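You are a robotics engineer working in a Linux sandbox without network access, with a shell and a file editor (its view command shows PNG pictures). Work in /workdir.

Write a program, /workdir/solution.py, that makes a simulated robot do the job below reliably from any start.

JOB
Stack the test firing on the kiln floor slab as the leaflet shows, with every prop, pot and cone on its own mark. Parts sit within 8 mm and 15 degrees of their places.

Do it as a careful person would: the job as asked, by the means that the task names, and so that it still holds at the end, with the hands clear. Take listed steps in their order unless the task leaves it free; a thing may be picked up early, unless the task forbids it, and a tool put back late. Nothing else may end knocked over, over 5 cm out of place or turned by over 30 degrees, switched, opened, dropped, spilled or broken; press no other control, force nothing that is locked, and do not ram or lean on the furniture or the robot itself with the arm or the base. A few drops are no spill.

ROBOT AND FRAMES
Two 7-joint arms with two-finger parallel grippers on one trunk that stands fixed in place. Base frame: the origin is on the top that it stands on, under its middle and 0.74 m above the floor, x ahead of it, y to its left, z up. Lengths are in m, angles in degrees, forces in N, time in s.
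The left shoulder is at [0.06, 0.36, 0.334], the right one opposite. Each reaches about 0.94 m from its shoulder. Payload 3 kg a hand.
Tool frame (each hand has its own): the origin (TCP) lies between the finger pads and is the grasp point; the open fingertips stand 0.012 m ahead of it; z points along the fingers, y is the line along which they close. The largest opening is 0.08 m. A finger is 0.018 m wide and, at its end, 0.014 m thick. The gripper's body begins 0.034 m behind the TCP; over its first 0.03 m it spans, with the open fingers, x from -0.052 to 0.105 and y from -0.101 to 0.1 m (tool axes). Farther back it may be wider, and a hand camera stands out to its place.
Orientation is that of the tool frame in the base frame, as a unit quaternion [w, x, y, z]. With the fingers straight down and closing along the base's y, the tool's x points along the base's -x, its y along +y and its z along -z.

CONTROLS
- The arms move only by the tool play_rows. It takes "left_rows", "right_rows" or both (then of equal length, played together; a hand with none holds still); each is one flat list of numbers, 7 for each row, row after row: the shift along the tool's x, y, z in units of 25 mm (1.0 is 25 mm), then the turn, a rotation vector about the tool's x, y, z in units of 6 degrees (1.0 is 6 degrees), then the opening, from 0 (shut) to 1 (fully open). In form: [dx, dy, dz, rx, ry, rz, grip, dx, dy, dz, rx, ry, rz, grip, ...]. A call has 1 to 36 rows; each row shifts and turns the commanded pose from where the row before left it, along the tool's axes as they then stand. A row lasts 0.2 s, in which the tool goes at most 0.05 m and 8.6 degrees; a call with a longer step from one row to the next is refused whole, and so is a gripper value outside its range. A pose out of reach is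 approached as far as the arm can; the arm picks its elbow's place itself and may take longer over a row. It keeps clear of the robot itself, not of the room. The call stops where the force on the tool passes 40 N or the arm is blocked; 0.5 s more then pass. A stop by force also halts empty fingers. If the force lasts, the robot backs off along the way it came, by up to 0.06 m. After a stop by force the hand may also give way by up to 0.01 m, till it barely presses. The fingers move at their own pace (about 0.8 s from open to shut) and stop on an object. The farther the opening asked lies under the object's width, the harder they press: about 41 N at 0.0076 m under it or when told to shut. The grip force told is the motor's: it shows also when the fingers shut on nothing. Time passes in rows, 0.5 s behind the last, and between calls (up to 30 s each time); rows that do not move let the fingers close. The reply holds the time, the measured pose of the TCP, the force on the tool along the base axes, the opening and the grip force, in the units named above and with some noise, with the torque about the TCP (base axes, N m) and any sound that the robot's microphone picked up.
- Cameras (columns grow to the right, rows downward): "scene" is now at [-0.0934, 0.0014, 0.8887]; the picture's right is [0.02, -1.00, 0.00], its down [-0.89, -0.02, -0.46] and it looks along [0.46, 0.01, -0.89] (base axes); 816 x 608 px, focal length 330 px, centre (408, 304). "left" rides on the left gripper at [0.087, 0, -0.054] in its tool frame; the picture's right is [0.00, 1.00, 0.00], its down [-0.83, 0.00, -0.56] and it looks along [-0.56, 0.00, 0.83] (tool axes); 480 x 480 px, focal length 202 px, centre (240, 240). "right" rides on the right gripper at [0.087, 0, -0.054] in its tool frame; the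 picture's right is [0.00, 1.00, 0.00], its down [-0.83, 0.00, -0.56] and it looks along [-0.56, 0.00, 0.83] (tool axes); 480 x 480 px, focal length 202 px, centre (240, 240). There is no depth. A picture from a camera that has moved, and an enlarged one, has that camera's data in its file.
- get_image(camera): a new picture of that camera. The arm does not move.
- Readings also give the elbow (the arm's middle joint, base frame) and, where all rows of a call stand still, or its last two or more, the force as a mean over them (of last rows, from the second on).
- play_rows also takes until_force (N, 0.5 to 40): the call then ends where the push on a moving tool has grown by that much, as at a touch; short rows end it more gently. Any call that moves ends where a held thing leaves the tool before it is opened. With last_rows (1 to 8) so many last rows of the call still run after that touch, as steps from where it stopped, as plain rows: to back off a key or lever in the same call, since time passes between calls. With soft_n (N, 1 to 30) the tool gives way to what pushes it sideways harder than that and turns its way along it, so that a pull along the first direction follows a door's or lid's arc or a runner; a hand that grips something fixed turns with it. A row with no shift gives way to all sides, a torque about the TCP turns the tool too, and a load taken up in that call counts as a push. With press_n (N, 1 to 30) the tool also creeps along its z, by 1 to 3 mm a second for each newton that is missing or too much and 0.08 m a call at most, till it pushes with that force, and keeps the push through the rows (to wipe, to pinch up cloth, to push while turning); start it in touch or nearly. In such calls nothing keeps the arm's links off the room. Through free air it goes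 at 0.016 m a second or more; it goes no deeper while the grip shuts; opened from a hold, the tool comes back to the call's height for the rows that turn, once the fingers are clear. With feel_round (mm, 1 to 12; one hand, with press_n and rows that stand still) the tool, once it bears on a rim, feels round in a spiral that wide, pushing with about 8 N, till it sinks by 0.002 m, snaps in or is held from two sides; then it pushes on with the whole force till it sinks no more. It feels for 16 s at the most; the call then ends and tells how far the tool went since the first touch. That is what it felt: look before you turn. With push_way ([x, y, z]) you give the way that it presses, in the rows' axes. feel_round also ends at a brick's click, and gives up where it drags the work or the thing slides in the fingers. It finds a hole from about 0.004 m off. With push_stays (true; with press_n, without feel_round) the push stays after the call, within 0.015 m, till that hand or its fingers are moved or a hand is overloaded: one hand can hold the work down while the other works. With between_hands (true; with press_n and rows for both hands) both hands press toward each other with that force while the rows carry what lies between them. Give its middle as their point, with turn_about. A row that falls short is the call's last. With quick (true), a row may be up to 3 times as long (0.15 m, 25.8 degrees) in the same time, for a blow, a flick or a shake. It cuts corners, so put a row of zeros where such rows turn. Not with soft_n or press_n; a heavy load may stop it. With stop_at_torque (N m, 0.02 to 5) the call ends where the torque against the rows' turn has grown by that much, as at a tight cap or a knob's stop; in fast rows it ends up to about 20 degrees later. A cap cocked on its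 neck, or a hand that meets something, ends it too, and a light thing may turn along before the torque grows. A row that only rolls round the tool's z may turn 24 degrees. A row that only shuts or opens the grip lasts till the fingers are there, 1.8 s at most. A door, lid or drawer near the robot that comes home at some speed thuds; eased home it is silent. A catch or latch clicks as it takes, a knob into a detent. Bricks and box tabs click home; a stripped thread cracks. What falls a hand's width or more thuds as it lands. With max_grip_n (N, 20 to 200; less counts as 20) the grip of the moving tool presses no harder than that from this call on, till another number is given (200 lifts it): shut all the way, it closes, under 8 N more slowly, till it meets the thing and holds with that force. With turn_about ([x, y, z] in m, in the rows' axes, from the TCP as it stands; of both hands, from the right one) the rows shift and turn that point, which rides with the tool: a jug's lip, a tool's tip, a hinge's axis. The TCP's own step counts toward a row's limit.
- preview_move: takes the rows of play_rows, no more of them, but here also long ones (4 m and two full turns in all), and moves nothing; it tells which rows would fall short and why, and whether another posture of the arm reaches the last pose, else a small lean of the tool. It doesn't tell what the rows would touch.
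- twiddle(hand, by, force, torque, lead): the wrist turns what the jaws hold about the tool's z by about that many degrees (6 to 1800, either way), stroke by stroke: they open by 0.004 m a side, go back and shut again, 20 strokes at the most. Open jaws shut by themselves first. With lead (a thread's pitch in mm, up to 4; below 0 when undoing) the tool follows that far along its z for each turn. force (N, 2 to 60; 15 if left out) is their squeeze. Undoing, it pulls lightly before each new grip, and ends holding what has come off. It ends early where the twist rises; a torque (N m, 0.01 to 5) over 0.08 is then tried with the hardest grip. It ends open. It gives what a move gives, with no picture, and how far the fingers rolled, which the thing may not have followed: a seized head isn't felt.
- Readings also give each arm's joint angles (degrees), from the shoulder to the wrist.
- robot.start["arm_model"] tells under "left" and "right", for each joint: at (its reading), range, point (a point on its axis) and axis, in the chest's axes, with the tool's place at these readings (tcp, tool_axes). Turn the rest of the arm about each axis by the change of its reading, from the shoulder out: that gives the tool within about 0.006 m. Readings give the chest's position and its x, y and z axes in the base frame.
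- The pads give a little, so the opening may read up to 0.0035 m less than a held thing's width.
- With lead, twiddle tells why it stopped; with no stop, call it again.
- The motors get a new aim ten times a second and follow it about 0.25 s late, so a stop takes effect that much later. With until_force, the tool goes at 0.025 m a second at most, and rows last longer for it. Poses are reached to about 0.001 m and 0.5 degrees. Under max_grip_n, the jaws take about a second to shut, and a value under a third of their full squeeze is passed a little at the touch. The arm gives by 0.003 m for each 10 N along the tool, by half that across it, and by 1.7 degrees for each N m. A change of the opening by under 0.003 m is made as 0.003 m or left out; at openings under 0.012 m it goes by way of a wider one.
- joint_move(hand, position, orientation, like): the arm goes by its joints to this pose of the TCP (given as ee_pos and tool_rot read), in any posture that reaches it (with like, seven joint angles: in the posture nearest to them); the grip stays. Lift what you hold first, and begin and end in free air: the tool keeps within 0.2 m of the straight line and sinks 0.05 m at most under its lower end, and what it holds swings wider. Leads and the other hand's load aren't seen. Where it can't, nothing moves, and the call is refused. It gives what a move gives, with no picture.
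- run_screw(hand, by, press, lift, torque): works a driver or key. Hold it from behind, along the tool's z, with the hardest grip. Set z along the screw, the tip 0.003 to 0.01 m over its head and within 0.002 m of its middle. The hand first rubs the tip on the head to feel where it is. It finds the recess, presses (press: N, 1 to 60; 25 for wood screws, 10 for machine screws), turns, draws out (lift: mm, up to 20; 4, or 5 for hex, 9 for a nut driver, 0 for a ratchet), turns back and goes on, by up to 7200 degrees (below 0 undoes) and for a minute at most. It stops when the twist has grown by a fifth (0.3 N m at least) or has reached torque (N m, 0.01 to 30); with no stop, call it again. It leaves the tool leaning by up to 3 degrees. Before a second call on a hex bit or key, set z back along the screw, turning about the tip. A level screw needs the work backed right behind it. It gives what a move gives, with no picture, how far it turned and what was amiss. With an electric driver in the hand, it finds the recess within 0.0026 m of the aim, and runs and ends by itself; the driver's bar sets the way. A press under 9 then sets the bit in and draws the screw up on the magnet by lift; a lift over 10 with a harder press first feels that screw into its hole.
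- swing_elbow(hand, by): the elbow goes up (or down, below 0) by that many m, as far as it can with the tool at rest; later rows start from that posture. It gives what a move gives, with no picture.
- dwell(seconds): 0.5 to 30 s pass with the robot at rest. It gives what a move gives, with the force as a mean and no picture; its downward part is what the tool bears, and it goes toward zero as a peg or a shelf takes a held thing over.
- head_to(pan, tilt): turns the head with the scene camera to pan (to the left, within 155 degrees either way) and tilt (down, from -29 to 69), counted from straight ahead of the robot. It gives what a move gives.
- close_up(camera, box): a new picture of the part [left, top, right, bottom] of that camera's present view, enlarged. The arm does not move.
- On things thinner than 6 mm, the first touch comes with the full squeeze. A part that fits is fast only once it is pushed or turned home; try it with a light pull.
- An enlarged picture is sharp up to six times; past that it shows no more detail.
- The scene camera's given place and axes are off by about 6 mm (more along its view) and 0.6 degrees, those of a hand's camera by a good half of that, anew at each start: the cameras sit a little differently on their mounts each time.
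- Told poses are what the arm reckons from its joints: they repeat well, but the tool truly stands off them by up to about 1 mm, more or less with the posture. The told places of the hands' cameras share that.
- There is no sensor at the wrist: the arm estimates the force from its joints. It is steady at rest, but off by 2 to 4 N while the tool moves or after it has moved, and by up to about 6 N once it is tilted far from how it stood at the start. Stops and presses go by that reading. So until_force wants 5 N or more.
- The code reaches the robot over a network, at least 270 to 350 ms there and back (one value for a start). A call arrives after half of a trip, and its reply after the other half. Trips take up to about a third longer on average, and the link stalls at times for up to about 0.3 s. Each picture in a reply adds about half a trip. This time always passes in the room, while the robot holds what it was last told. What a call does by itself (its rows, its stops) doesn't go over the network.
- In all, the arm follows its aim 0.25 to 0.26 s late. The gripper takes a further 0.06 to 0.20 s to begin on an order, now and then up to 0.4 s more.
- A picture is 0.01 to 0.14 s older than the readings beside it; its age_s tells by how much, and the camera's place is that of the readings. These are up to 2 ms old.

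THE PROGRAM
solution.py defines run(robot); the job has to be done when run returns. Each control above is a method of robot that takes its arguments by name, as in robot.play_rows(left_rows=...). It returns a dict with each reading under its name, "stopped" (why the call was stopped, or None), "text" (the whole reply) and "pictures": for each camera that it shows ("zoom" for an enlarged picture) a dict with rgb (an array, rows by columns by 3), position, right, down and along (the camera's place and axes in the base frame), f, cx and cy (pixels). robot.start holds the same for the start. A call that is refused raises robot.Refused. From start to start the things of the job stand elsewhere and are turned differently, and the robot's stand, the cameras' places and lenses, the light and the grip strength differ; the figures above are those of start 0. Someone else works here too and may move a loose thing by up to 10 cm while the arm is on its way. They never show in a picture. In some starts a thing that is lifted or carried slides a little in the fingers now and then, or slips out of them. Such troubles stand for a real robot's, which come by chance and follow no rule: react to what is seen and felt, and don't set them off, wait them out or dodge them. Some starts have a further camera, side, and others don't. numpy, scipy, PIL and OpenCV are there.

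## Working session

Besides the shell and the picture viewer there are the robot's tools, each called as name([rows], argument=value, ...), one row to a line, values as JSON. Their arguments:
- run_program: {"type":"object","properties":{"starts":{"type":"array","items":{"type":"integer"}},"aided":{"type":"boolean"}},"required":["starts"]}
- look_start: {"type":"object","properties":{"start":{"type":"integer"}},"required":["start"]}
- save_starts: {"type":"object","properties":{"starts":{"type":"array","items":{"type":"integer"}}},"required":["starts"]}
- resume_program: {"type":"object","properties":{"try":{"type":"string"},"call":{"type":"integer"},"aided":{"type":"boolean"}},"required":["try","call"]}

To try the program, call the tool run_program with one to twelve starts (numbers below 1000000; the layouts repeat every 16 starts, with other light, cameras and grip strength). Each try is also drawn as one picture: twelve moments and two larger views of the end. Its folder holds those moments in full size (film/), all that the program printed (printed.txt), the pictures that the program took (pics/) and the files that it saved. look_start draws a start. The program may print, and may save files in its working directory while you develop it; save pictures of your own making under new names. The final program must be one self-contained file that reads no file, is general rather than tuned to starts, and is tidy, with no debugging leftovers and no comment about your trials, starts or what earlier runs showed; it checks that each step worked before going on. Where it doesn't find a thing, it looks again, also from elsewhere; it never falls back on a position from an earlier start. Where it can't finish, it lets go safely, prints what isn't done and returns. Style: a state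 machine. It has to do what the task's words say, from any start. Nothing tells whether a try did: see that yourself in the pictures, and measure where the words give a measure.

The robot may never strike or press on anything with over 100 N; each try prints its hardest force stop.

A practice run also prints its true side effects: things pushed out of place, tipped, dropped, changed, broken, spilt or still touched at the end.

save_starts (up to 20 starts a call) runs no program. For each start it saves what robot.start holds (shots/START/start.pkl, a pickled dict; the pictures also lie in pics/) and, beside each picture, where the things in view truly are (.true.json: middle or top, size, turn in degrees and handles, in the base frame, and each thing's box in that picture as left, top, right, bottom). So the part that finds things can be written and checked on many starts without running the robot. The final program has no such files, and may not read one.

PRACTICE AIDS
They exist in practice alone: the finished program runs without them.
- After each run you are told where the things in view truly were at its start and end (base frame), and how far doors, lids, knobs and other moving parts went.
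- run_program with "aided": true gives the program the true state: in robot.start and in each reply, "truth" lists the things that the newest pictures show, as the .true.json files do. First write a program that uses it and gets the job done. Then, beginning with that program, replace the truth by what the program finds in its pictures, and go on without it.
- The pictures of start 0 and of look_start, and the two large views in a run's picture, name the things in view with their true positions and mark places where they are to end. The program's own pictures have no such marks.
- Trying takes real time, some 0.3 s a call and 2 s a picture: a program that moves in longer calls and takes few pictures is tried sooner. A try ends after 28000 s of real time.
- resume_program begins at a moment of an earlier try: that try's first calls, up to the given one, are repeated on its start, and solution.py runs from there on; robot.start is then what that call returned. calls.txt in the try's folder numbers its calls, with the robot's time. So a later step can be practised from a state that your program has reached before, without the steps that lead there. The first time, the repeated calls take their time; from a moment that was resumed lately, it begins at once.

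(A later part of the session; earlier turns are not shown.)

```bash
cd /workdir && cat src/3_table.py
```

```text
# ---------------------------------------------------------------- the table's contents

LEAFLET_LEAN = 61
BATTEN_TOP = 0.029
PARTS = ["shelf", "holder", "blue", "green", "red", "yellow", "teal", "pink", "white", "prop", "prop", "prop"]
WORKSPACE = Solid(grid((0.0, 0.85), (-0.7, 0.7), (0, 1)))

Obstacle = namedtuple("Obstacle", "solid skin margin")
Mark = namedtuple("Mark", "kind support x y rise")

# The leaflet's steps, in order.
MARKS = [*(Mark(kind, "slab", x * MM, y * MM, 0) for kind, x, y, _ in SLAB_RINGS),
         Mark("shelf", "slab", 0, 0, SHAPES["prop"].height),
         Mark("holder", "shelf", HOLDER_MARK * MM, 0, 0),
         *(Mark(kind, "holder", 0, y * MM, -HOLE_DEPTH) for kind, y in CONE_HOLES),
         *(Mark(kind, "shelf", x * MM, y * MM, 0) for kind, x, y, _ in SHELF_RINGS)]


def worth(sighting):
    return sighting.edges * min(sighting.colour / 0.8, 1) * min(sighting.seen / 0.35, 1)


def best_of(sightings):
    return max(sightings, key=worth, default=Sighting(None, 0.0, 0.0, 0.0))


def near(frame, reach):
    """The area within reach of a pose."""
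    return Solid(padded(frame[None, :3, 3], reach))


def overlap(a, b, margin):
    return a.solid.covers(b.skin, margin).any() or b.solid.covers(a.skin, margin).any()


def rest_rotations(kind):
    """The ways that a part can rest, each at all headings; the proper one comes first."""
    shape = SHAPES[kind]
    if kind in ("slab", "shelf"):
        return [turn(Z, np.arange(0, 360, 8))]
    headings = turn(Z, np.arange(0, 180 if kind == "prop" else 360, 20 if shape.round else 10))
    if kind == "holder":
        return [headings @ tipped for tipped in (np.eye(3), *turn(Y, [90, -90, 180]), *turn(X, [90, -90]))]
    ways = [np.eye(3)[None], headings @ turn(Y, 90 - shape.lean)]
    return ways + ([turn(Y, [180])] if shape.foot > -shape.height / 2 else [])


class Thing:
    """Something on the table. Its pose is None while its place is unknown."""

    def __init__(self, kind, frame=None):
        self.kind, self.shape = kind, SHAPES[kind]
        self.put(frame)

    def put(self, frame):
        self.pose = frame
        if frame is not None:
            self.solid, self.skin = Solid(apply(frame, self.shape.hull)), apply(frame, self.shape.skin)

    def tilt(self, frame):
        tilt = angle(frame[:3, 2], Z)
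        return min(tilt, 180 - tilt) if self.kind == "prop" else tilt

    def sits_at(self, goal):
        off = (self.pose - goal)[:3, 3]
        askew = 0 if self.shape.round else angle(self.pose[:3, 0], goal[:3, 0])
        return length(off[:2]) < 5 * MM and abs(off[2]) < 4 * MM and max(askew, self.tilt(self.pose)) < 8


class Table:
    """What is known about the things on the table, and how it is read from pictures."""

    def __init__(self):
        self.slab = Thing("slab")
        self.parts = [Thing(kind) for kind in PARTS]
        self.shelf, self.holder = self.parts[:2]
        self.boards = []
        self.leaflet = self.cloth = self.battens = self.shelf_home = None
        self.vacant = []

    def things(self, *but):
        return [thing for thing in (self.slab, *self.boards, *self.parts) if thing.pose is not None and thing not in but]

    def loose(self, *but):
        return [thing for thing in self.parts if thing.pose is not None and thing not in but]

    def missing(self):
        return [thing for thing in (self.slab, *self.parts) if thing.pose is None]

    def obstacles(self, *but):
        fixed = [self.leaflet, self.cloth, None if self.shelf in but else self.battens]
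        return [Obstacle(thing.solid, thing.skin, 1.5 * MM) for thing in self.things(*but)] + [one for one in fixed if one]

    def blockers(self, *but):
        return [obstacle.solid for obstacle in self.obstacles(*but)]

    def support(self, mark):
        return getattr(self, mark.support)

    def goal(self, mark):
        support = self.support(mark)
        height = (support.shape.height + SHAPES[mark.kind].height) / 2 + mark.rise
        return levelled(support.pose @ pose([mark.x, mark.y, height]))

    def holder_of(self, mark):
        """The part that sits on a mark, if any."""
        if self.support(mark).pose is None:
            return None
        return next((part for part in self.loose() if part.kind == mark.kind and part.sits_at(self.goal(mark))), None)

    def open_marks(self):
        return [mark for mark in MARKS if not self.holder_of(mark)]

    def topmost(self, thing):
        """The thing itself, or the highest of what lies on it."""
        above = [other for other in self.loose(thing)
                 if other.solid.low[2] > thing.solid.low[2] + 2 * MM and overlap(thing, other, -5 * MM)]
        return self.topmost(above[-1]) if above else thing

    def intruder(self, thing, mark):
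        """Another part that stands in the way of a thing coming down on a mark."""
        placed = Thing(thing.kind, self.goal(mark))
        return next((other for other in self.loose(thing, self.support(mark))
                     if other.solid.high[2] > placed.solid.low[2] + 5 * MM and overlap(placed, other, 1 * MM)), None)

    def level(self, points, *but):
        """The height of the highest flat support under each point."""
        flats = [(thing.solid, thing.pose[2, 3] + thing.shape.height / 2 - HOLE_DEPTH * (thing is self.holder))
                 for thing in self.things(*but) if not thing.shape.round and thing.tilt(thing.pose) < 3]
        levels = np.zeros(len(points))
        for solid, top in flats + ([(self.battens.solid, BATTEN_TOP)] if self.battens and self.shelf in but else []):
            levels = np.maximum(levels, top * (solid.covers(points) & (points[:, 2] > top - 0.012)))
        return levels

    def places(self, area, gap, *but):
        points = grid(spaced(area.low[0], area.high[0], gap), spaced(area.low[1], area.high[1], gap), [1.0])
        points = points[area.covers(points, 1 * MM)]
        return np.c_[points[:, :2], self.level(points, *but)]

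    def settle(self, thing, start, view, reach):
        """Fits a thing near a pose, resting on its support unless the picture says otherwise."""
        shape, blockers = thing.shape, self.blockers(thing)
        free = best_of(fit(shape, start, [view], TIPPING, blockers, share * reach) for share in (1, 0.5))
        for frame in [levelled(free.pose)] * int(thing.tilt(free.pose) < 12) + [free.pose]:
            points = apply(frame, shape.skin)
            gap = (points[:, 2] - self.level(points - 3 * MM * unit((points - frame[:3, 3]) * [1, 1, 0]), thing)).min()
            ray = frame[:3, 3] - view.eye
            rested = shifted(frame, -ray * gap / min(ray[2], -0.02) * (abs(gap) < 0.012))
            resting = fit(shape, rested, [view], SLIDING, blockers, 2 * MM)
            if worth(resting) > worth(free) - 0.08:
                return resting
        return free

    def examine(self, thing, start, views, reach=5 * MM):
        """Fits a thing in each of the two views that show it best; both must bear it out."""
        skin, blockers = apply(start, thing.shape.skin), self.blockers(thing)
        shares = {view: view.shows(skin, blockers).mean() for view in views}
        showing = sorted((view for view in views if shares[view] > 0.25),
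                         key=lambda view: length(view.eye - start[:3, 3]) / view.focal / shares[view])
        sightings = [self.settle(thing, start, view, reach) for view in showing[:2]]
        if not any(one.seen for one in sightings):
            return Sighting(start, 0.0, 0.0, 0.0)
        edges, colour = np.average([one[1:3] for one in sightings], 0, [one.seen ** 2 for one in sightings])
        return best_of(sightings)._replace(edges=edges, colour=colour)

    def possible(self, thing, frame):
        """Whether a pose is neither inside something else nor a place twice seen to be vacant."""
        solids = [other.solid for other in self.things(thing)] + ([self.leaflet.solid] if self.leaflet else [])
        return (all(solid.gap(frame[:3, 3]) > 1 * MM for solid in solids)
                and sum(kind == thing.kind and distance(frame, place) < 0.02 for kind, place in self.vacant) < 2)

    def seek(self, thing, views, area):
        """Searches an area for a thing, standing or fallen, and notes where it is."""
        step = 8 * MM if thing.shape.radius > 0.06 else 3 * MM
        places, blockers = self.places(area, step, thing), self.blockers(thing)
        if thing is self.shelf:
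            on_props = near(self.slab.pose, 0.04).covers(places)
            places = np.vstack([places, places[on_props] + Z * SHAPES["prop"].height])
        best, best_rank = None, 0.0
        for way, rotations in enumerate(rest_rotations(thing.kind)):
            for lead in scan(thing.shape, rotations, places, views, step, blockers):
                sighting = self.examine(thing, lead, views, 1.7 * step)
                merit = worth(sighting) - 0.12 * (way > 0)
                rank = merit - 0.2 * camouflage(thing.shape, sighting.pose, views)
                if merit > 0.5 and rank > best_rank and self.possible(thing, sighting.pose):
                    best, best_rank = sighting.pose, rank
            if best_rank > (0.7 if thing.kind == "white" else 0.55):
                break
        note("seek", thing.kind, best_rank, best)  #D
        thing.put(best)
        return best is not None

    def track(self, thing, views):
        """Measures a thing again in close views, and searches them if it has moved; forgets it if it is gone."""
        last = thing.pose
        sighting = self.examine(thing, last, views)
        if worth(sighting) < 0.7:
            starts = [shifted(last, 5 * MM * way) for way in (X, -X, Y, -Y, Z, -Z)]
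            sighting = best_of([sighting] + [self.examine(thing, start, views) for start in starts])
        note("track", thing.kind, sighting, (sighting.pose - last)[:3, 3] / MM)  #D
        if worth(sighting) > 0.55:
            thing.put(sighting.pose)
        elif not self.seek(thing, views, near(last, 0.13)):
            self.vacant.append((thing.kind, last))
        return thing.pose is not None

    def review(self, things, views):
        """Forgets the places of those things that the views show to have moved."""
        for thing in things:
            sighting = self.examine(thing, thing.pose, views)
            if sighting.seen > 0.7 and worth(sighting) < 0.6: note("review", thing.kind, sighting)  #D
            if sighting.seen > 0.7 and (worth(sighting) < 0.42 or distance(sighting.pose, thing.pose) > 8 * MM):
                note("gone", thing.kind, sighting, distance(sighting.pose, thing.pose) / MM)  #D
                thing.put(None)

    def realign(self, support, frame):
        """Takes a new measure of a support as a correction for the whole stack."""
        change = frame @ inverse(support.pose)
        for thing in [self.slab] + [part for part in self.loose() if self.slab.solid.covers(part.pose[None, :3, 3])[0]]:
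            thing.put(change @ thing.pose)

    def find_flat(self, kind, rotations, area, height, views, count=6):
        """Sightings of a large shape that rests at a known height."""
        places = self.places(area, 8 * MM) * [1, 1, 0] + Z * height
        return [fit(SHAPES[kind], lead, views, SLIDING, self.blockers(), 0.012)
                for lead in scan(SHAPES[kind], rotations, places, views, 8 * MM, count=count)]

    def find_leaflet(self, views):
        """The leaflet leans back on its stand and faces the slab."""
        shape = SHAPES["leaflet"]
        rotations = turn(Z, heading(self.slab.pose[:3, 0]) + np.arange(-40, 41, 4)) @ turn(Y, LEAFLET_LEAN)
        self.leaflet = None
        best = best_of(self.find_flat("leaflet", rotations, near(self.slab.pose @ pose(-0.22 * X), 0.15), 0, views))
        note("leaflet", best)  #D
        if worth(best) > 0.3:
            panel = apply(best.pose, shape.hull)
            stand = panel * [1, 1, 0] - 0.06 * unit(best.pose[:3, 2] * [1, 1, 0])
            self.leaflet = Obstacle(Solid(np.vstack([panel, stand])), apply(best.pose, shape.skin), 8 * MM)

    def find_cloth(self, views):
        """The heap of yellow cloth: all that stands on the table and looks like cloth from every side."""
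        xs, ys = (spaced(WORKSPACE.low[k], WORKSPACE.high[k], 8 * MM) for k in (0, 1))
        points = grid(xs, ys, np.arange(0.01, 0.115, 0.01))
        yes, no = np.zeros((2, len(points)), bool)
        for view in views:
            index = view.index(points)
            tinted = cv2.morphologyEx(view.mask("cloth").astype(np.uint8), cv2.MORPH_CLOSE, np.ones((9, 9))).ravel()[index] > 0
            yes |= view.clear[index] & tinted
            no |= view.clear[index] & ~tinted & ~self.leaflet.solid.hides(points, view.eye)
        columns = np.cumprod((yes & ~no).reshape(len(xs), len(ys), -1), axis=2).astype(np.uint8)
        wide = cv2.morphologyEx(columns[..., 0], cv2.MORPH_OPEN, cv2.getStructuringElement(cv2.MORPH_ELLIPSE, (9, 9)))
        count, labels = cv2.connectedComponents(wide)
        if count > 1:
            largest = labels == 1 + np.bincount(labels.ravel())[1:].argmax()
            heap = points[(columns * largest[..., None]).ravel() > 0]
            solid = Solid(np.vstack([heap, heap * [1, 1, 0]]))
            self.cloth = Obstacle(solid, solid.corners, 0.0)

    def find_battens(self, views):
        """The shelf is kept on two battens, which it hides."""
        best = best_of(self.examine(self.shelf, one.pose, views)
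                       for one in self.find_flat("shelf", rest_rotations("shelf")[0], WORKSPACE, BATTEN_TOP, views, 3))
        note("battens", best)  #D
        if worth(best) > 0.5:
            self.shelf.put(best.pose)
            self.shelf_home = pose([*best.pose[:2, 3], BATTEN_TOP + self.shelf.shape.height / 2], levelled(best.pose)[:3, :3])
            rim = circle(np.r_[best.pose[:2, 3], BATTEN_TOP], 0.075)[::3, :3]
            self.battens = Obstacle(Solid(np.vstack([rim, rim * [1, 1, 0]])), rim, 1.5 * MM)

    def find_board(self, views, area):
        """A board is told from the table's planks by being lighter than what lies around it."""
        rim = np.vstack([rows[:, :3] for a, b, rows in SHAPES["board"].rims if (a + b)[2] > 0])
        blockers = self.blockers()

        def merit(sighting):
            inside, outside = (apply(sighting.pose, rim * [scale, scale, 1]) for scale in (0.9, 1.12))
            steps = []
            for view in views:
                brightness = view.features[..., 0].ravel()
                shown = view.shows(inside, blockers) & view.shows(outside, blockers)
                steps += list(brightness[view.index(inside[shown])] - brightness[view.index(outside[shown])])
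            apart = all(distance(sighting.pose, board.pose) > 0.19 for board in self.boards)
            return apart * (0.3 + sighting.edges) * np.sum(np.array(steps) > 0.03) / (len(steps) + 10)

        best = max(self.find_flat("board", turn(Z, np.arange(-90, 90, 4)), area, 0, views, 12), key=merit, default=None)
        note("board", best and merit(best), best)  #D
        if best and merit(best) > 0.5:
            self.boards.append(Thing("board", best.pose))

    def take_stock(self, views, everywhere):
        """Brings the places of all things up to date from views of the whole table."""
        self.review([self.slab] + self.loose(), views)
        if self.slab.pose is None and not self.seek(self.slab, views, WORKSPACE):
            return
        if self.battens is None:
            self.find_battens(views)
        if self.battens and not self.boards:
            self.find_board(views, near(self.shelf_home, 0.09))
        if len(self.boards) < 2:
            self.find_board(views, WORKSPACE)
        busy = Solid(padded(np.vstack([solid.corners for solid in self.blockers()]), 0.11))
        for thing in self.missing():
            self.seek(thing, views, WORKSPACE if everywhere else busy)
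```

```bash
cd /workdir && cat src/4_arms.py
```

```text
# ---------------------------------------------------------------- arms

DOWN = np.diag([-1.0, 1.0, -1.0])
UPPER_ARM, FOREARM, WRIST = np.array([[0.0825, 0, 0.316], [-0.0825, 0, 0.384], [-0.088, 0, 0.207]])
# The joints are kept in these ranges, clear of their stops and of the stretched elbow and wrist.
JOINT_LOW, JOINT_HIGH = np.array([[-110, -80, -90, 45, -150, 14, -200], [110, 88, 90, 167, 150, 168, 110]], float)
HAND_FOCAL, HAND_PIXELS = 202, 480

Hand = namedtuple("Hand", "body fingers skin")


class Setback(Exception):
    """A step did not work out; the job recovers from it and tries again."""


@lru_cache(maxsize=None)
def hand_model(opening_mm):
    """The gripper in its tool frame, each part drawn out backward over the way it comes in."""
    def part(points):
        return Solid(np.vstack([points, points - [0, 0, 65]]) * MM)

    def across(section, half):
        return part(np.array([[x, y, z] for x, z in section for y in (-half, half)], float))

    body = [across([(-21, -34), (21, -34), (-32, -100), (32, -100)], 102),
            across([(99, -53), (115, -73), (76, -68), (25, -90)], 17),
            across([(-55, -49), (-20, -49)], 17),
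            across([(-48, -100), (48, -100)], 48)]
    fingers = [Solid(np.array([[x, side * (opening_mm / 2 + y), z] for y, z in section for x in (-9, 9)]) * MM)
               for side in (-1, 1) for section in ([(0, 12), (14.5, 12), (14.5, -34), (0, -34)],
                                                   [(14.5, -6), (26.5, -25), (26.5, -34), (10, -34)])]
    skin = np.vstack([solid.ribs(0.01) for solid in fingers] + [solid.ribs(0.025) for solid in body])
    return Hand(body, fingers, skin)


class Link:
    """The robot and its latest readings."""

    def __init__(self, robot):
        self.robot, self.readings = robot, dict(robot.start)

    def call(self, control, **arguments):
        try:
            reply = getattr(self.robot, control)(**arguments)
        except self.robot.Refused as refusal:
            raise Setback(f"{control} was refused ({refusal})") from refusal
        self.readings.update(reply)
        return reply


class Arm:
    """One arm with its gripper and camera."""

    def __init__(self, link, name):
        self.link, self.name = link, name
        self.side = 1 if name == "left" else -1
        self.signs = np.where(np.arange(7) % 2, 1, -self.side)
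        self.shoulder = np.add(link.readings["chest position"], link.readings["arm_model"][name]["point"][0])
        self.camera = Camera()
        self.offsets = []
        self.grip = 1.0

    @property
    def tool(self):
        w, *vector = self.link.readings[self.name + "_tool_rot"]
        return pose(self.link.readings[self.name + "_ee_pos"], Rotation.from_quat([*vector, w]).as_matrix())

    @property
    def joints(self):
        return np.array(self.link.readings[self.name + "_joint angles"])

    @property
    def width(self):
        return self.link.readings[self.name + "_width"]

    def chain(self, joints):
        """The elbow's and the wrist's place and the tool's pose at these joint angles."""
        turns = [turn(Y if k % 2 else Z, joints[..., k] * self.signs[k]) for k in range(7)]
        upper = turns[0] @ turns[1] @ turns[2]
        hand = upper @ turns[3] @ turns[4] @ turns[5]
        elbow = self.shoulder + upper @ UPPER_ARM
        wrist = elbow + upper @ turns[3] @ FOREARM
        return elbow, wrist, pose(wrist + hand @ WRIST, hand @ turns[6])

    def posture(self, tools):
        """The joint angles for these tool poses, with the elbow straight up."""
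        along, closing = tools[..., :3, 2], tools[..., :3, 1]
        flange = tools[..., :3, 3] - WRIST[2] * along - self.shoulder
        upper, fore = length(UPPER_ARM), length(FOREARM)
        forearm = unit(flange * [1, 1, 0]) - 0.3 * Z
        for _ in range(8):
            wrist = flange + WRIST[0] * unit(forearm - dot(forearm, along)[..., None] * along)
            span = np.clip(length(wrist), fore - upper + MM, fore + upper - MM)
            lean = angle(wrist, Z) - angle(UPPER_ARM, Z) - np.degrees(np.arccos((upper ** 2 + span ** 2 - fore ** 2) / (2 * upper * span)))
            bend = angle(UPPER_ARM, FOREARM) + np.degrees(np.arccos((span ** 2 - upper ** 2 - fore ** 2) / (2 * upper * fore)))
            axes = turn(Z, heading(wrist)) @ turn(Y, lean + bend)
            forearm = axes[..., 2]
        hinge = unit(np.cross(forearm, along))
        twist = np.degrees(np.arctan2(-dot(hinge, axes[..., 0]), dot(hinge, axes[..., 1])))
        roll = np.degrees(np.arctan2(-dot(closing, np.cross(hinge, along)), dot(closing, hinge)))
        joints = np.stack([heading(wrist), lean, 0 * lean, bend, twist, angle(forearm, along), roll], -1) * self.signs
        return wrap(joints, (JOINT_LOW + JOINT_HIGH) / 2)

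    def strain(self, joints, tools):
        """A cost that grows near the ends of the joints' ranges; infinite where the pose isn't reached."""
        spare = np.minimum(joints - JOINT_LOW, JOINT_HIGH - joints)
        reached = (spare > 0).all(-1) & (distance(self.chain(joints)[2], tools) < 2 * MM)
        return np.where(reached, 0.3 * (np.clip(1 - spare / 15, 0, 1) ** 2).sum(-1), np.inf)

    def column(self):
        solid = Solid(np.vstack([circle(self.shoulder * [1, 1, share], 0.085)[::6, :3] for share in (0, 1.2)]))
        return Obstacle(solid, solid.corners, 0.02)

    def obstacles(self):
        """This arm as it stands in the way of the other."""
        elbow, wrist, tool = self.chain(self.joints)
        solids = [Solid(padded(np.array(ends), 0.08)) for ends in ((self.shoulder, elbow), (elbow, wrist))]
        solids.append(Solid(np.vstack([apply(tool, hand_model(80).skin), padded(wrist[None], 0.08)])))
        return [Obstacle(solid, solid.corners, 0.03) for solid in solids] + [self.column()]

    def rooms(self, joints, tools, opening, obstacles, load=np.empty((0, 3))):
        """For each posture, the room left to the table and to each obstacle beyond its margin."""
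        hand = hand_model(round(opening / MM))
        points = apply(tools, np.vstack([hand.skin, load]))
        low, high = points.min(1), points.max(1)
        elbow, wrist, _ = self.chain(joints)
        flange = tools[:, :3, 3] - WRIST[2] * tools[:, :3, 2]
        links = np.concatenate([np.linspace(elbow, wrist, 9, axis=1), np.linspace(wrist, flange, 3, axis=1)], 1)
        rooms = [low[:, 2] - 1.5 * MM]
        for solid, skin, margin in obstacles:
            room = solid.gap(links).min(1) - 0.08
            close = ((low < solid.high + margin + 0.02) & (high > solid.low - margin - 0.02)).all(1)
            if close.any():
                local = apply(inverse(tools[close]), skin)
                room[close] = np.min([room[close], solid.least_gap(points[close], margin + 0.02)]
                                     + [part.least_gap(local, margin + 0.02) for part in hand.body + hand.fingers], 0)
            rooms.append(room - margin)
        return np.transpose(rooms)

    def play(self, steps, **options):
        rows = [float(value) for step in steps for value in (*step, self.grip)]
        return self.link.call("play_rows", **{self.name + "_rows": rows}, **options)["stopped"]

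    def open(self, opening):
        self.grip = min(opening / 0.08, 1.0)
        self.play(np.zeros((2, 6)))

    def shut(self, force):
        self.grip = 0.0
        self.play(np.zeros((2, 6)), max_grip_n=force)

    def glide(self, target, step=0.015, **options):
        """Moves the tool straight to a pose, by so much in each row; tells whether it got there."""
        change = inverse(self.tool) @ target
        spin = Rotation.from_matrix(change[:3, :3]).as_rotvec(degrees=True)
        count = int(np.clip(np.ceil(max(length(change[:3, 3]) / step, length(spin) / 4)), 1, 34))
        shifts = turn(unit(spin), -length(spin) * np.arange(count) / count) @ change[:3, 3]
        steps = [[*shift / count / 0.025, *spin / count / 6] for shift in shifts]
        stopped = self.play(steps + [[0] * 6], **options)
        if stopped or distance(self.tool, target) > 1.2 * MM: note("glide", stopped, (self.tool - target)[:3, 3] / MM)  #D
        return not stopped and distance(self.tool, target) < 4 * MM

    def move(self, target, step=0.015, **options):
        if not self.glide(target, step, **options):
            raise Setback(f"the {self.name} hand was stopped on its way")

    def swing_to(self, joints):
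        """Moves by the joints, which keeps the elbow where it was planned."""
        target = self.chain(joints)[2]
        *vector, w = Rotation.from_matrix(target[:3, :3]).as_quat().tolist()
        stopped = self.link.call("joint_move", hand=self.name, position=target[:3, 3].tolist(),
                                 orientation=[w, *vector], like=joints.tolist())["stopped"]
        if stopped or np.abs(self.joints - joints).max() > 3: note("swing", stopped, joints, self.joints)  #D
        if stopped or distance(self.tool, target) > 0.01:
            raise Setback(f"the {self.name} arm was stopped on its way")

    def enlarge(self, left, top, size):
        box = [int(left), int(top), int(left + size), int(top + size)]
        picture = self.link.call("close_up", camera=self.name, box=box)["pictures"]["zoom"]
        self.offsets.append((told_pose(picture) @ inverse(CAMERA_ON_TOOL) - self.tool)[:3, 3])
        self.camera.offset = np.median(self.offsets, 0)
        return picture

    def look(self, points):
        """An enlarged view that takes in these points."""
        local = apply(inverse(self.tool @ CAMERA_ON_TOOL @ self.camera.mount), points)
        pixels = np.clip(local[:, :2] / np.maximum(local[:, 2:], 0.01) * HAND_FOCAL + HAND_PIXELS / 2, 0, HAND_PIXELS)
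        size = int(np.clip(np.ptp(pixels, axis=0).max(), HAND_PIXELS / 6, HAND_PIXELS))
        left, top = np.clip((pixels.min(0) + pixels.max(0) - size) / 2, 0, HAND_PIXELS - size).astype(int)
        return View(self.enlarge(left, top, size), self.camera, self.width)

    def overview(self):
        """A wide view in fine detail, put together from four enlargements."""
        self.open(0.08)
        tiles = [self.enlarge(left, top, 160) for top in (0, 156) for left in (82, 238)]
        return View(stitch(tiles), self.camera, self.width)
```

```bash
cd /workdir && cat src/5_planner.py; cat dev/lib.py
```

```text
# ---------------------------------------------------------------- planning

PAD_CENTRE = 3.3 * MM
STAND_OFF = pose(-0.065 * Z)
LIFT = 0.045
HEADINGS = np.arange(0, 360, 15)
PITCHES = (0, -15, 15, -30, 30, -38, 38, -45, 45, -52, 52)
# Heights above the foot, in mm, at which the pads take a round part; the best comes first.
GRIP_HEIGHTS = {"blue": (25, 30, 15), "green": (18.7, 24), "yellow": (21, 26, 14), "red": (32, 35, 17),
                "prop": (43, 17, 50, 10), **{colour: (22.5, 25) for colour, _ in CONE_HOLES}}
# How far the hand may lean when it sets a part on its mark.
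MARK_PITCH = {"holder": 15, **{colour: 0 for colour, _ in CONE_HOLES}}

Grip = namedtuple("Grip", "point closing width opening cost")
Transfer = namedtuple("Transfer", "cost arm thing grip pitch grasp goal mark")
Route = namedtuple("Route", "start joints")


def grips(thing):
    """Where the fingers can take a thing as it lies, in the thing's own frame."""
    shape, up = thing.shape, thing.pose[2, :3]
    spokes = turn(Z, HEADINGS) @ X
    if thing.kind == "shelf":
        # One finger goes into the hole and the other to the rim.
        return [Grip(0.0465 * out + Z * z * MM, sign * out, 0.059, 0.069, cost)
                for out in spokes for sign in (-1, 1) for z, cost in ((-3.3, 0), (6.5, 3))]
    if thing.kind == "holder":
        flat = [Grip(np.array([0, y, z]) * MM, sign * X, 0.028, 0.038, abs(y) / 30 + (z != 3.7))
                for y in (0, -15, 15, -32, 32) for z in (3.7, 6.5, -6.5) for sign in (-1, 1)]
        edgewise = [Grip(Y * y * MM + 5 * MM * up, sign * Z, 0.016, 0.026, 1) for y in (-38, 38) for sign in (-1, 1)]
        return [grip for grip in flat + edgewise if abs(grip.closing @ up) < 0.6]
    lying = abs(up[2]) < 0.7
    closings = [sign * unit(np.cross(Z, up)) for sign in (-1, 1)] if lying else spokes
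    found = []
    for (rank, height), above, play in product(enumerate(GRIP_HEIGHTS[thing.kind]), (0, 4, 8) if lying else (0,), (10, 5)):
        z = height * MM - shape.height / 2
        width = 2 * shape.radius_at(z + np.arange(-8, 9) * MM).max()
        found += [Grip(Z * z + above * MM * unit(up * [1, 1, 0]), closing, width, 2 * shape.radius + play * MM,
                       0.4 * rank + (above / 6) ** 2 + 2 * (play < 10)) for closing in closings]
    return found


def quarter_turns(thing, rotation):
    """How many quarter turns about the fingers' axis it takes to set a thing upright."""
    up = rotation[2]
    if up[2] > 0.7 or (thing.kind == "prop" and up[2] < -0.7):
        return 0
    return 1 if (up[2] > -0.7 if thing.shape.round else abs(up[1]) > 0.7) else 2


def at_rest(thing, rotation):
    """The nearest rotation in which a thing can be put down."""
    up = rotation[2]
    if thing.shape.round and abs(up[2]) < 0.7:
        wanted = unit(up * [1, 1, 0]) + Z * np.tan(np.radians(thing.shape.lean))
    else:
        axis = 2 if thing.shape.round else np.abs(up).argmax()
        wanted = np.eye(3)[axis] * np.sign(up[axis])
    return swing(rotation @ wanted, Z) @ rotation


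class Planner:
    """Chooses grasps, places to put things down, and paths."""

    def __init__(self, table, arms):
        self.table, self.arms = table, arms

    def costs(self, arm, thing, tools, opening):
        """What speaks against each tool pose for taking or leaving a thing; infinite if it can't be used."""
        joints = arm.posture(tools)
        costs = arm.strain(joints, tools)
        for nearby in (tools @ STAND_OFF, shifted(tools, 2 * LIFT * Z)):
            other = arm.posture(nearby)
            costs += arm.strain(other, nearby) + np.where(np.abs(other - joints).max(1) > 45, np.inf, 0)
        usable = np.isfinite(costs) & (tools[:, 2, 2] < -0.3)
        if usable.any():
            obstacles, eyes = self.table.obstacles(thing), (tools[usable] @ CAMERA_ON_TOOL)[:, :3, 3]
            rooms = arm.rooms(joints[usable], tools[usable], opening, obstacles + [one.column() for one in self.arms])
            costs[usable] += (np.where(rooms > 0, 1.5 * np.clip(1 - rooms / 0.012, 0, 1) ** 2, np.inf).sum(1)
                              + sum(one.solid.hides(tools[usable, :3, 3], eyes) for one in obstacles))
        return np.where(usable, costs, np.inf)

    def picks(self, thing):
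        """The usable ways to take a thing, cheapest first."""
        found = {}
        options = grips(thing)
        for arm, opening in product(self.arms, {grip.opening for grip in options}):
            choices = list(product([grip for grip in options if grip.opening == opening], PITCHES))
            closing = np.array([grip.closing for grip, _ in choices]) @ thing.pose[:3, :3].T
            up = (thing.pose[:3, :3] @ at_rest(thing, thing.pose[:3, :3]).T)[:, 2] if not quarter_turns(thing, thing.pose) else Z
            sideways = unit(np.cross(closing, -up))
            rotations = np.stack([sideways, closing, np.cross(sideways, closing)], -1) @ turn(Y, [pitch for _, pitch in choices])
            tools = pose(apply(thing.pose, np.array([grip.point for grip, _ in choices])), rotations) @ pose(-PAD_CENTRE * Z)
            skin = apply(inverse(tools), thing.skin)
            clear = np.min([part.least_gap(skin, 0.01) for part in hand_model(0).body], 0) > 2 * MM
            costs = np.full(len(tools), np.inf)
            costs[clear] = self.costs(arm, thing, tools[clear], opening)
            costs += np.abs(arm.posture(tools) - arm.joints).sum(1) / 1000
            for (grip, pitch), tool, cost in zip(choices, tools, costs):
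                cost += grip.cost + (pitch / 30) ** 2
                spun = thing.shape.round and abs(thing.pose[2, 2]) >= 0.7
                key = (arm, pitch, opening, *grip.point, *(() if spun else grip.closing))
                if cost < (found[key].cost if key in found else np.inf):
                    found[key] = Transfer(cost, arm, thing, grip, pitch, inverse(thing.pose) @ tool, None, None)
        return sorted(found.values(), key=lambda pick: pick.cost)

    def releases(self, pick, goals):
        """The usable ways to leave a thing that was taken in this way at one of the goals, cheapest first."""
        costs = pick.cost + self.costs(pick.arm, pick.thing, goals @ pick.grasp, pick.grip.opening)
        return [pick._replace(cost=costs[k], goal=goals[k]) for k in np.argsort(costs) if np.isfinite(costs[k])]

    def onto_mark(self, pick, mark):
        """The best way to bring a thing that was taken in this way onto a mark, or None."""
        thing, goal = pick.thing, self.table.goal(mark)
        rotations = turn(Z, HEADINGS) @ at_rest(thing, thing.pose[:3, :3]) if thing.shape.round else goal[None, :3, :3]
        return next(iter(self.releases(pick._replace(mark=mark), pose(goal[:3, 3], rotations))), None)

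    def spots(self, thing, avoid=None):
        """Flat, free places between the things on the table, the roomiest first."""
        table, reach = self.table, max(thing.shape.radius, thing.shape.height / 2)
        solids = [solid for solid in table.blockers(thing) if solid.high[2] > 0.012]
        top = Solid(np.vstack([one.skin for one in (table.slab, *table.boards)] + [table.leaflet.solid.corners]))
        places = table.places(top, 0.02, thing)
        ring = circle(Z, reach + 0.015)[:, :3]
        flat = np.ptp(table.level((places[:, None] + ring).reshape(-1, 3), thing).reshape(len(places), -1), axis=1) < 2 * MM
        room = np.min([solid.gap(places + 5 * MM * Z) for solid in solids], 0)
        handy = np.min([np.abs(length((places - arm.shoulder)[:, :2]) - 0.5) for arm in self.arms], 0)
        usable = flat & (places[:, 2] < 0.012) & (room > reach + 0.02)
        if avoid is not None:
            usable &= length((places - avoid)[:, :2]) > 0.13
        chosen = []
        for place in places[usable][np.argsort((0.2 * handy - room)[usable])]:
            if len(chosen) < 8 and all(length(place - other) > 0.045 for other in chosen):
                chosen.append(place)
        return np.reshape(chosen, (-1, 3))

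    def onto_spots(self, pick, rotation, spots):
        """The usable ways to put a thing down on a free spot, resting as in this rotation."""
        thing = pick.thing
        if thing is self.table.shelf:
            spots = self.table.shelf_home[None, :3, 3] - Z * thing.shape.height / 2
        rotation = at_rest(thing, rotation)
        goals = pose(spots[:, None] + Z * thing.shape.rest_height(rotation), turn(Z, HEADINGS[::2]) @ rotation)
        return self.releases(pick._replace(mark=None), goals.reshape(-1, 4, 4)) if len(spots) else []

    def stagings(self, thing, picks, turns, avoid=None):
        """Unlike ways to a free spot that bring a thing so many quarter turns (0 or 1) nearer to upright."""
        rotation, spots = thing.pose[:3, :3], self.spots(thing, avoid)
        turned = ((pick, rotation @ turn(pick.grip.closing, by)) for pick in picks for by in {90 * turns, -90 * turns})
        ways = (self.onto_spots(pick, after, spots) for pick, after in turned
                if quarter_turns(thing, after) == quarter_turns(thing, rotation) - turns)
        chosen, axis = [], 2 if thing.shape.round else 0
        for way in sorted((way for some in islice(filter(None, ways), 8) for way in some), key=lambda way: way.cost):
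            if all(distance(way.goal, other.goal) > 0.1 or angle(way.goal[:3, axis], other.goal[:3, axis]) > 50 for other in chosen):
                chosen.append(way)
        return chosen

    def plan(self, thing, mark, detours=1):
        """The next transfer on a thing's way to a mark: onto it, or to a spot where it can be taken better."""
        picks, start = self.picks(thing), thing.pose
        fallen = quarter_turns(thing, start) > 0
        best = None
        for pick in [] if fallen else picks:
            if abs(pick.pitch) <= MARK_PITCH.get(thing.kind, 30) and (best is None or pick.cost < best.cost):
                best = min(filter(None, [best, self.onto_mark(pick, mark)]), key=lambda way: way.cost, default=None)
        if best:
            return best
        for turns in [1] * fallen + [0] * detours:
            for way in self.stagings(thing, picks, turns)[:8]:
                thing.put(way.goal)
                onward = self.plan(thing, mark, detours - (turns == 0))
                thing.put(start)
                if onward:
                    return way
        return None

    def aside(self, thing, avoid):
        """A transfer that takes a thing well away from a point, or None."""
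        return next(iter(self.stagings(thing, self.picks(thing), 0, avoid)), None)

    def vantage(self, arm, point, yaw, pitch, away):
        """A free tool pose, near this yaw, from which the camera sees a point clear of the fingers."""
        yaws = yaw + np.array(sorted(range(-60, 61, 10), key=abs))
        rotations = turn(Z, np.tile(yaws, 2)) @ DOWN @ turn(Y, pitch)
        sight = np.repeat([away, away + 0.07], len(yaws))[:, None] * (turn(Y, -12) @ Z) + CAMERA_ON_TOOL[:3, 3]
        tools = pose(point, rotations) @ pose(-sight)
        joints = arm.posture(tools)
        free = (arm.strain(joints, tools) < 0.2) & (arm.rooms(joints, tools, 0.08, self.surroundings(arm)).min(1) > 0.015)
        return tools[free.argmax()] if free.any() else None

    def surroundings(self, arm, *but):
        other = self.arms[arm is self.arms[0]]
        return self.table.obstacles(*but) + other.obstacles() + [arm.column()]

    def route(self, arm, target, held=None):
        """The lowest clear way to a pose: straight up, across by the joints, and straight down."""
        obstacles = self.surroundings(arm, held)
        load = apply(inverse(arm.tool), held.skin) if held else np.empty((0, 3))
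        best, most = None, 0.0
        for floor in (0.0, 0.12, 0.15, 0.18, 0.21, 0.25, 0.3, 0.36, 0.42):
            start, end = (shifted(frame, Z * max(floor - frame[2, 3], 0)) for frame in (arm.tool, target))
            first, last = arm.joints + wrap(arm.posture(start) - arm.posture(arm.tool)), arm.posture(end)
            if not np.isfinite(arm.strain(last, end)):
                continue
            joints = np.linspace(first, last, 2 + int(np.abs(last - first).max() / 5 + distance(start, end) / 0.012))
            room = arm.rooms(joints, arm.chain(joints)[2], arm.width, obstacles, load).min()
            if room > most + 2 * MM * (best is not None):
                legs = 1 + int(np.abs(last - first)[:6].max() / 70)
                best, most = Route(start, np.linspace(first, last, legs + 1)[1:]), room
            if most > 0.016:
                break
        return best
import pickle,time,sys,glob,os
from sol import *
from PIL import Image
np.set_printoptions(suppress=True,precision=2,linewidth=200)
KEY={'slab':'slab','prop':'prop','shelf':'shelf','green':'green','blue':'blue','red':'red','yellow brush':'yellow','holder':'holder','pink':'pink','white':'white','teal':'teal','board':'board','leaflet':'leaflet'}
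def truths(T):
    out=[]
    for t in T:
        for k,v in KEY.items():
            if k in t['name']:
                if not any(o[0]==v and length(o[1][:3,3]-t['centre'])<0.005 for o in out):
                    out.append((v,pose(t['centre'],turn(Z,t['yaw']-90)),t.get('tilt',0)))
                break
    return out
def draw(view,items,scale=1,blockers=()):
    im=cv2.resize(np.clip(view.picture['rgb'],0,255).astype(np.uint8),None,fx=scale,fy=scale,interpolation=cv2.INTER_CUBIC)
    for shape,T in items:
        rows,P,n=view.trace(shape,T); ok=view.shows(P,blockers)
        for u in (view.project(P[ok])+.5)*scale-.5: cv2.circle(im,(int(u[0]*16),int(u[1]*16)),14,(255,0,255),-1,cv2.LINE_AA,4)
    return im
def sheet(ims,cols,out='dev/m.jpg',size=None):
    if size: ims=[cv2.resize(i,(size,size),interpolation=cv2.INTER_AREA) for i in ims]
    ims=list(ims)+[ims[0]*0]*(-len(ims)%cols)
    Image.fromarray(np.vstack([np.hstack(ims[i:i+cols]) for i in range(0,len(ims),cols)])).save(out,quality=90)
def cal_cam(pics,slabT,verbose=False):
    cam=Camera()
    cam.offset=np.median([(told_pose(p)@inverse(CAMERA_ON_TOOL))[:3,3]-t for p,t in pics],axis=0)
    S=[]
    for p,t in pics:
        balance_white(View(p,cam,0.08),slabT); v=View(p,cam,0.08)
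        pl=grid(spaced(-.025,.025,.002),spaced(-.025,.025,.002),[0])+slabT[:3,3]*[1,1,0]
        c=scan(SHAPES['slab'],[slabT[:3,:3]],pl,[v],0.004,count=1)
        s=fit(SHAPES['slab'],c[0],[v],FREE,reach=6*MM); S.append((v,s.pose))
        if verbose: print('  ',np.array(s[1:]))
    T,e=calibrate(cam,S)
    if verbose: print(cam.mount[:3,3]*1000,np.degrees(Rotation.from_matrix(cam.mount[:3,:3]).as_rotvec()),(T-slabT)[:3,3]*1000,e*1000,cam.white)
    return cam

def survey(s,cal=True):
    D=pickle.load(open(f'runs/007_start{s}/data.pkl','rb'))
    TT=truths(D['truth']); slab=[t for t in TT if t[0]=='slab'][0][1]
    cams={h:cal_cam([(p,t[0]) for hh,p,t in D['cal'] if hh==h],slab) if cal else Camera() for h in ('left','right')}
    V=[]
    for h,p,t in sorted(D['survey'],key=lambda x:-x[2][0][1]):
        r=p['rgb']; V.append(View({**p,'rgb':even(r)},cams[h],0.08))
    return V,TT

def even(r):
    r=r.astype(np.float32)+1; L=np.log(r).mean(2)
    d=[L[:480,479]-L[:480,480],L[480:,479]-L[480:,480],L[479,:480]-L[480,:480],L[479,480:]-L[480,480:]]
    w=np.array([1/(np.percentile(x,80)-np.percentile(x,20)+1e-3) for x in d])**2
    A=np.array([[-1,1,0,0],[0,0,-1,1],[-1,0,1,0],[0,-1,0,1.]])
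    g=np.exp(np.linalg.lstsq(A*w[:,None],np.array([np.median(x) for x in d])*w,rcond=1e-9)[0])
    return r*np.kron(g.reshape(2,2),np.ones((480,480)))[...,None].astype(np.float32)
def table(s):
    V,TT=survey(s); f=f'dev/table{s}.pkl'
    if os.path.exists(f):
        W=pickle.load(open(f,'rb'))
        for t in [W.slab,*W.parts,*W.boards]: t.shape=SHAPES[t.kind]
        return V,TT,W
    W=Table(); W.seek(W.slab,V); W.find_leaflet(V); W.find_cloth(V)
    for k,T,_ in TT:
        if k=='shelf': W.shelf.put(T)
        if k=='board': T=T.copy(); T[2,3]=.0045; W.boards.append(Thing('board',T))
    pickle.dump(W,open(f,'wb')); return V,TT,W
def crop(v,sh,T,n=60):
    im=draw(v,[(sh,T)],2); u=np.clip(v.project(T[:3,3]),n,v.size-n).astype(int)*2
    return im[u[1]-2*n:u[1]+2*n,u[0]-2*n:u[0]+2*n]
```

View /workdir/start0/pics/000_scene.png

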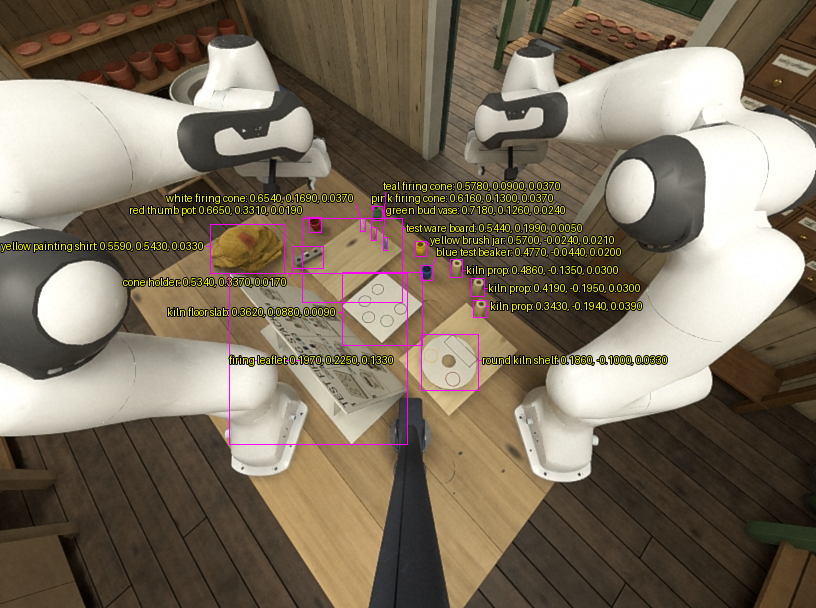

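```bash
cd /workdir && ls runs dev && ls runs/008_start19 | head -50 && cat runs/010_start3/calls.txt | head -40; cat dev/t9.py
```

```text
dev:
all0.jpg
all1.jpg
base.py
cal.pkl
lib.py
m.jpg
m2.jpg
mont.py
obs.pkl
sol.py
t1.py
t2.py
t3.py
t4.py
t5.py
t6.py
t7.py
t8.py
t9.py
table0.pkl
table1.pkl
table10.pkl
table13.pkl
table14.pkl
table4.pkl
table5.pkl
table6.pkl
table7.pkl
table9.pkl

runs:
002_start9
003_start9
004_start9
006_start2
007_start0
007_start1
007_start10
007_start13
007_start14
007_start4
007_start5
007_start6
007_start7
007_start9
008_start19
008_start3
008_start35
008_start51
009_start8
010_start3
blue_a.pkl
blue_a.png
blue_b.pkl
blue_b.png
cal_left_-70.pkl
cal_left_-70.png
cal_left_0.pkl
cal_left_0.png
cal_left_70.pkl
cal_left_70.png
cal_right_-70.pkl
cal_right_-70.png
cal_right_0.pkl
cal_right_0.png
cal_right_70.pkl
cal_right_70.png
calls.txt
end.pkl
end.png
film
film.png
green_a.pkl
green_a.png
green_b.pkl
green_b.png
holder_a.pkl
holder_a.png
holder_b.pkl
holder_b.png
pics
pink_a.pkl
pink_a.png
pink_b.pkl
pink_b.png
pink_s.pkl
pink_s.png
printed.txt
prop0_a.pkl
prop0_a.png
prop0_b.pkl
prop0_b.png
prop1_a.pkl
prop1_a.png
prop1_b.pkl
prop1_b.png
prop2_a.pkl
prop2_a.png
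prop2_b.pkl
prop2_b.png
red_a.pkl
1 1.6 s play_rows
2 4.2 s play_rows
3 5.5 s play_rows
4 5.9 s close_up
5 9.2 s play_rows
6 10.5 s play_rows
7 10.8 s close_up
8 14.0 s play_rows
9 15.2 s play_rows
10 15.6 s close_up
11 19.4 s play_rows
12 23.6 s play_rows
13 25.7 s play_rows
14 26.0 s close_up
15 29.4 s play_rows
16 30.8 s play_rows
17 31.2 s close_up
18 34.3 s play_rows
19 35.6 s play_rows
20 36.0 s close_up
21 38.9 s play_rows
22 40.6 s play_rows
23 42.1 s play_rows
24 43.4 s play_rows
25 43.8 s close_up
26 45.8 s play_rows
27 47.1 s play_rows
28 47.5 s close_up
29 49.3 s play_rows
30 50.9 s play_rows
31 54.1 s play_rows
32 56.6 s play_rows
33 58.3 s play_rows
34 60.0 s play_rows
35 63.2 s play_rows
36 65.5 s play_rows
37 69.0 s play_rows
38 70.5 s play_rows
39 71.8 s play_rows
40 72.1 s close_up
from lib import *
for s in map(int,sys.argv[1:]):
    V,TT,W=table(s); line=f'{s} '
    for p in (W.parts[8],W.parts[9]):
        DBG.clear(); W.seek(p,V)
        for _,_,L in DBG:
            ok=lambda o:any(distance(t[1],o.pose)<.009 and abs(angle(o.pose[:3,2],Z)-t[2])<25 for t in TT if t[0]==p.kind)
            line+=f'{p.kind} {np.array([worth(o) for o in L if ok(o)])} > {max([worth(o) for o in L if not ok(o)],default=0):.2f} | '
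    print(line)
```

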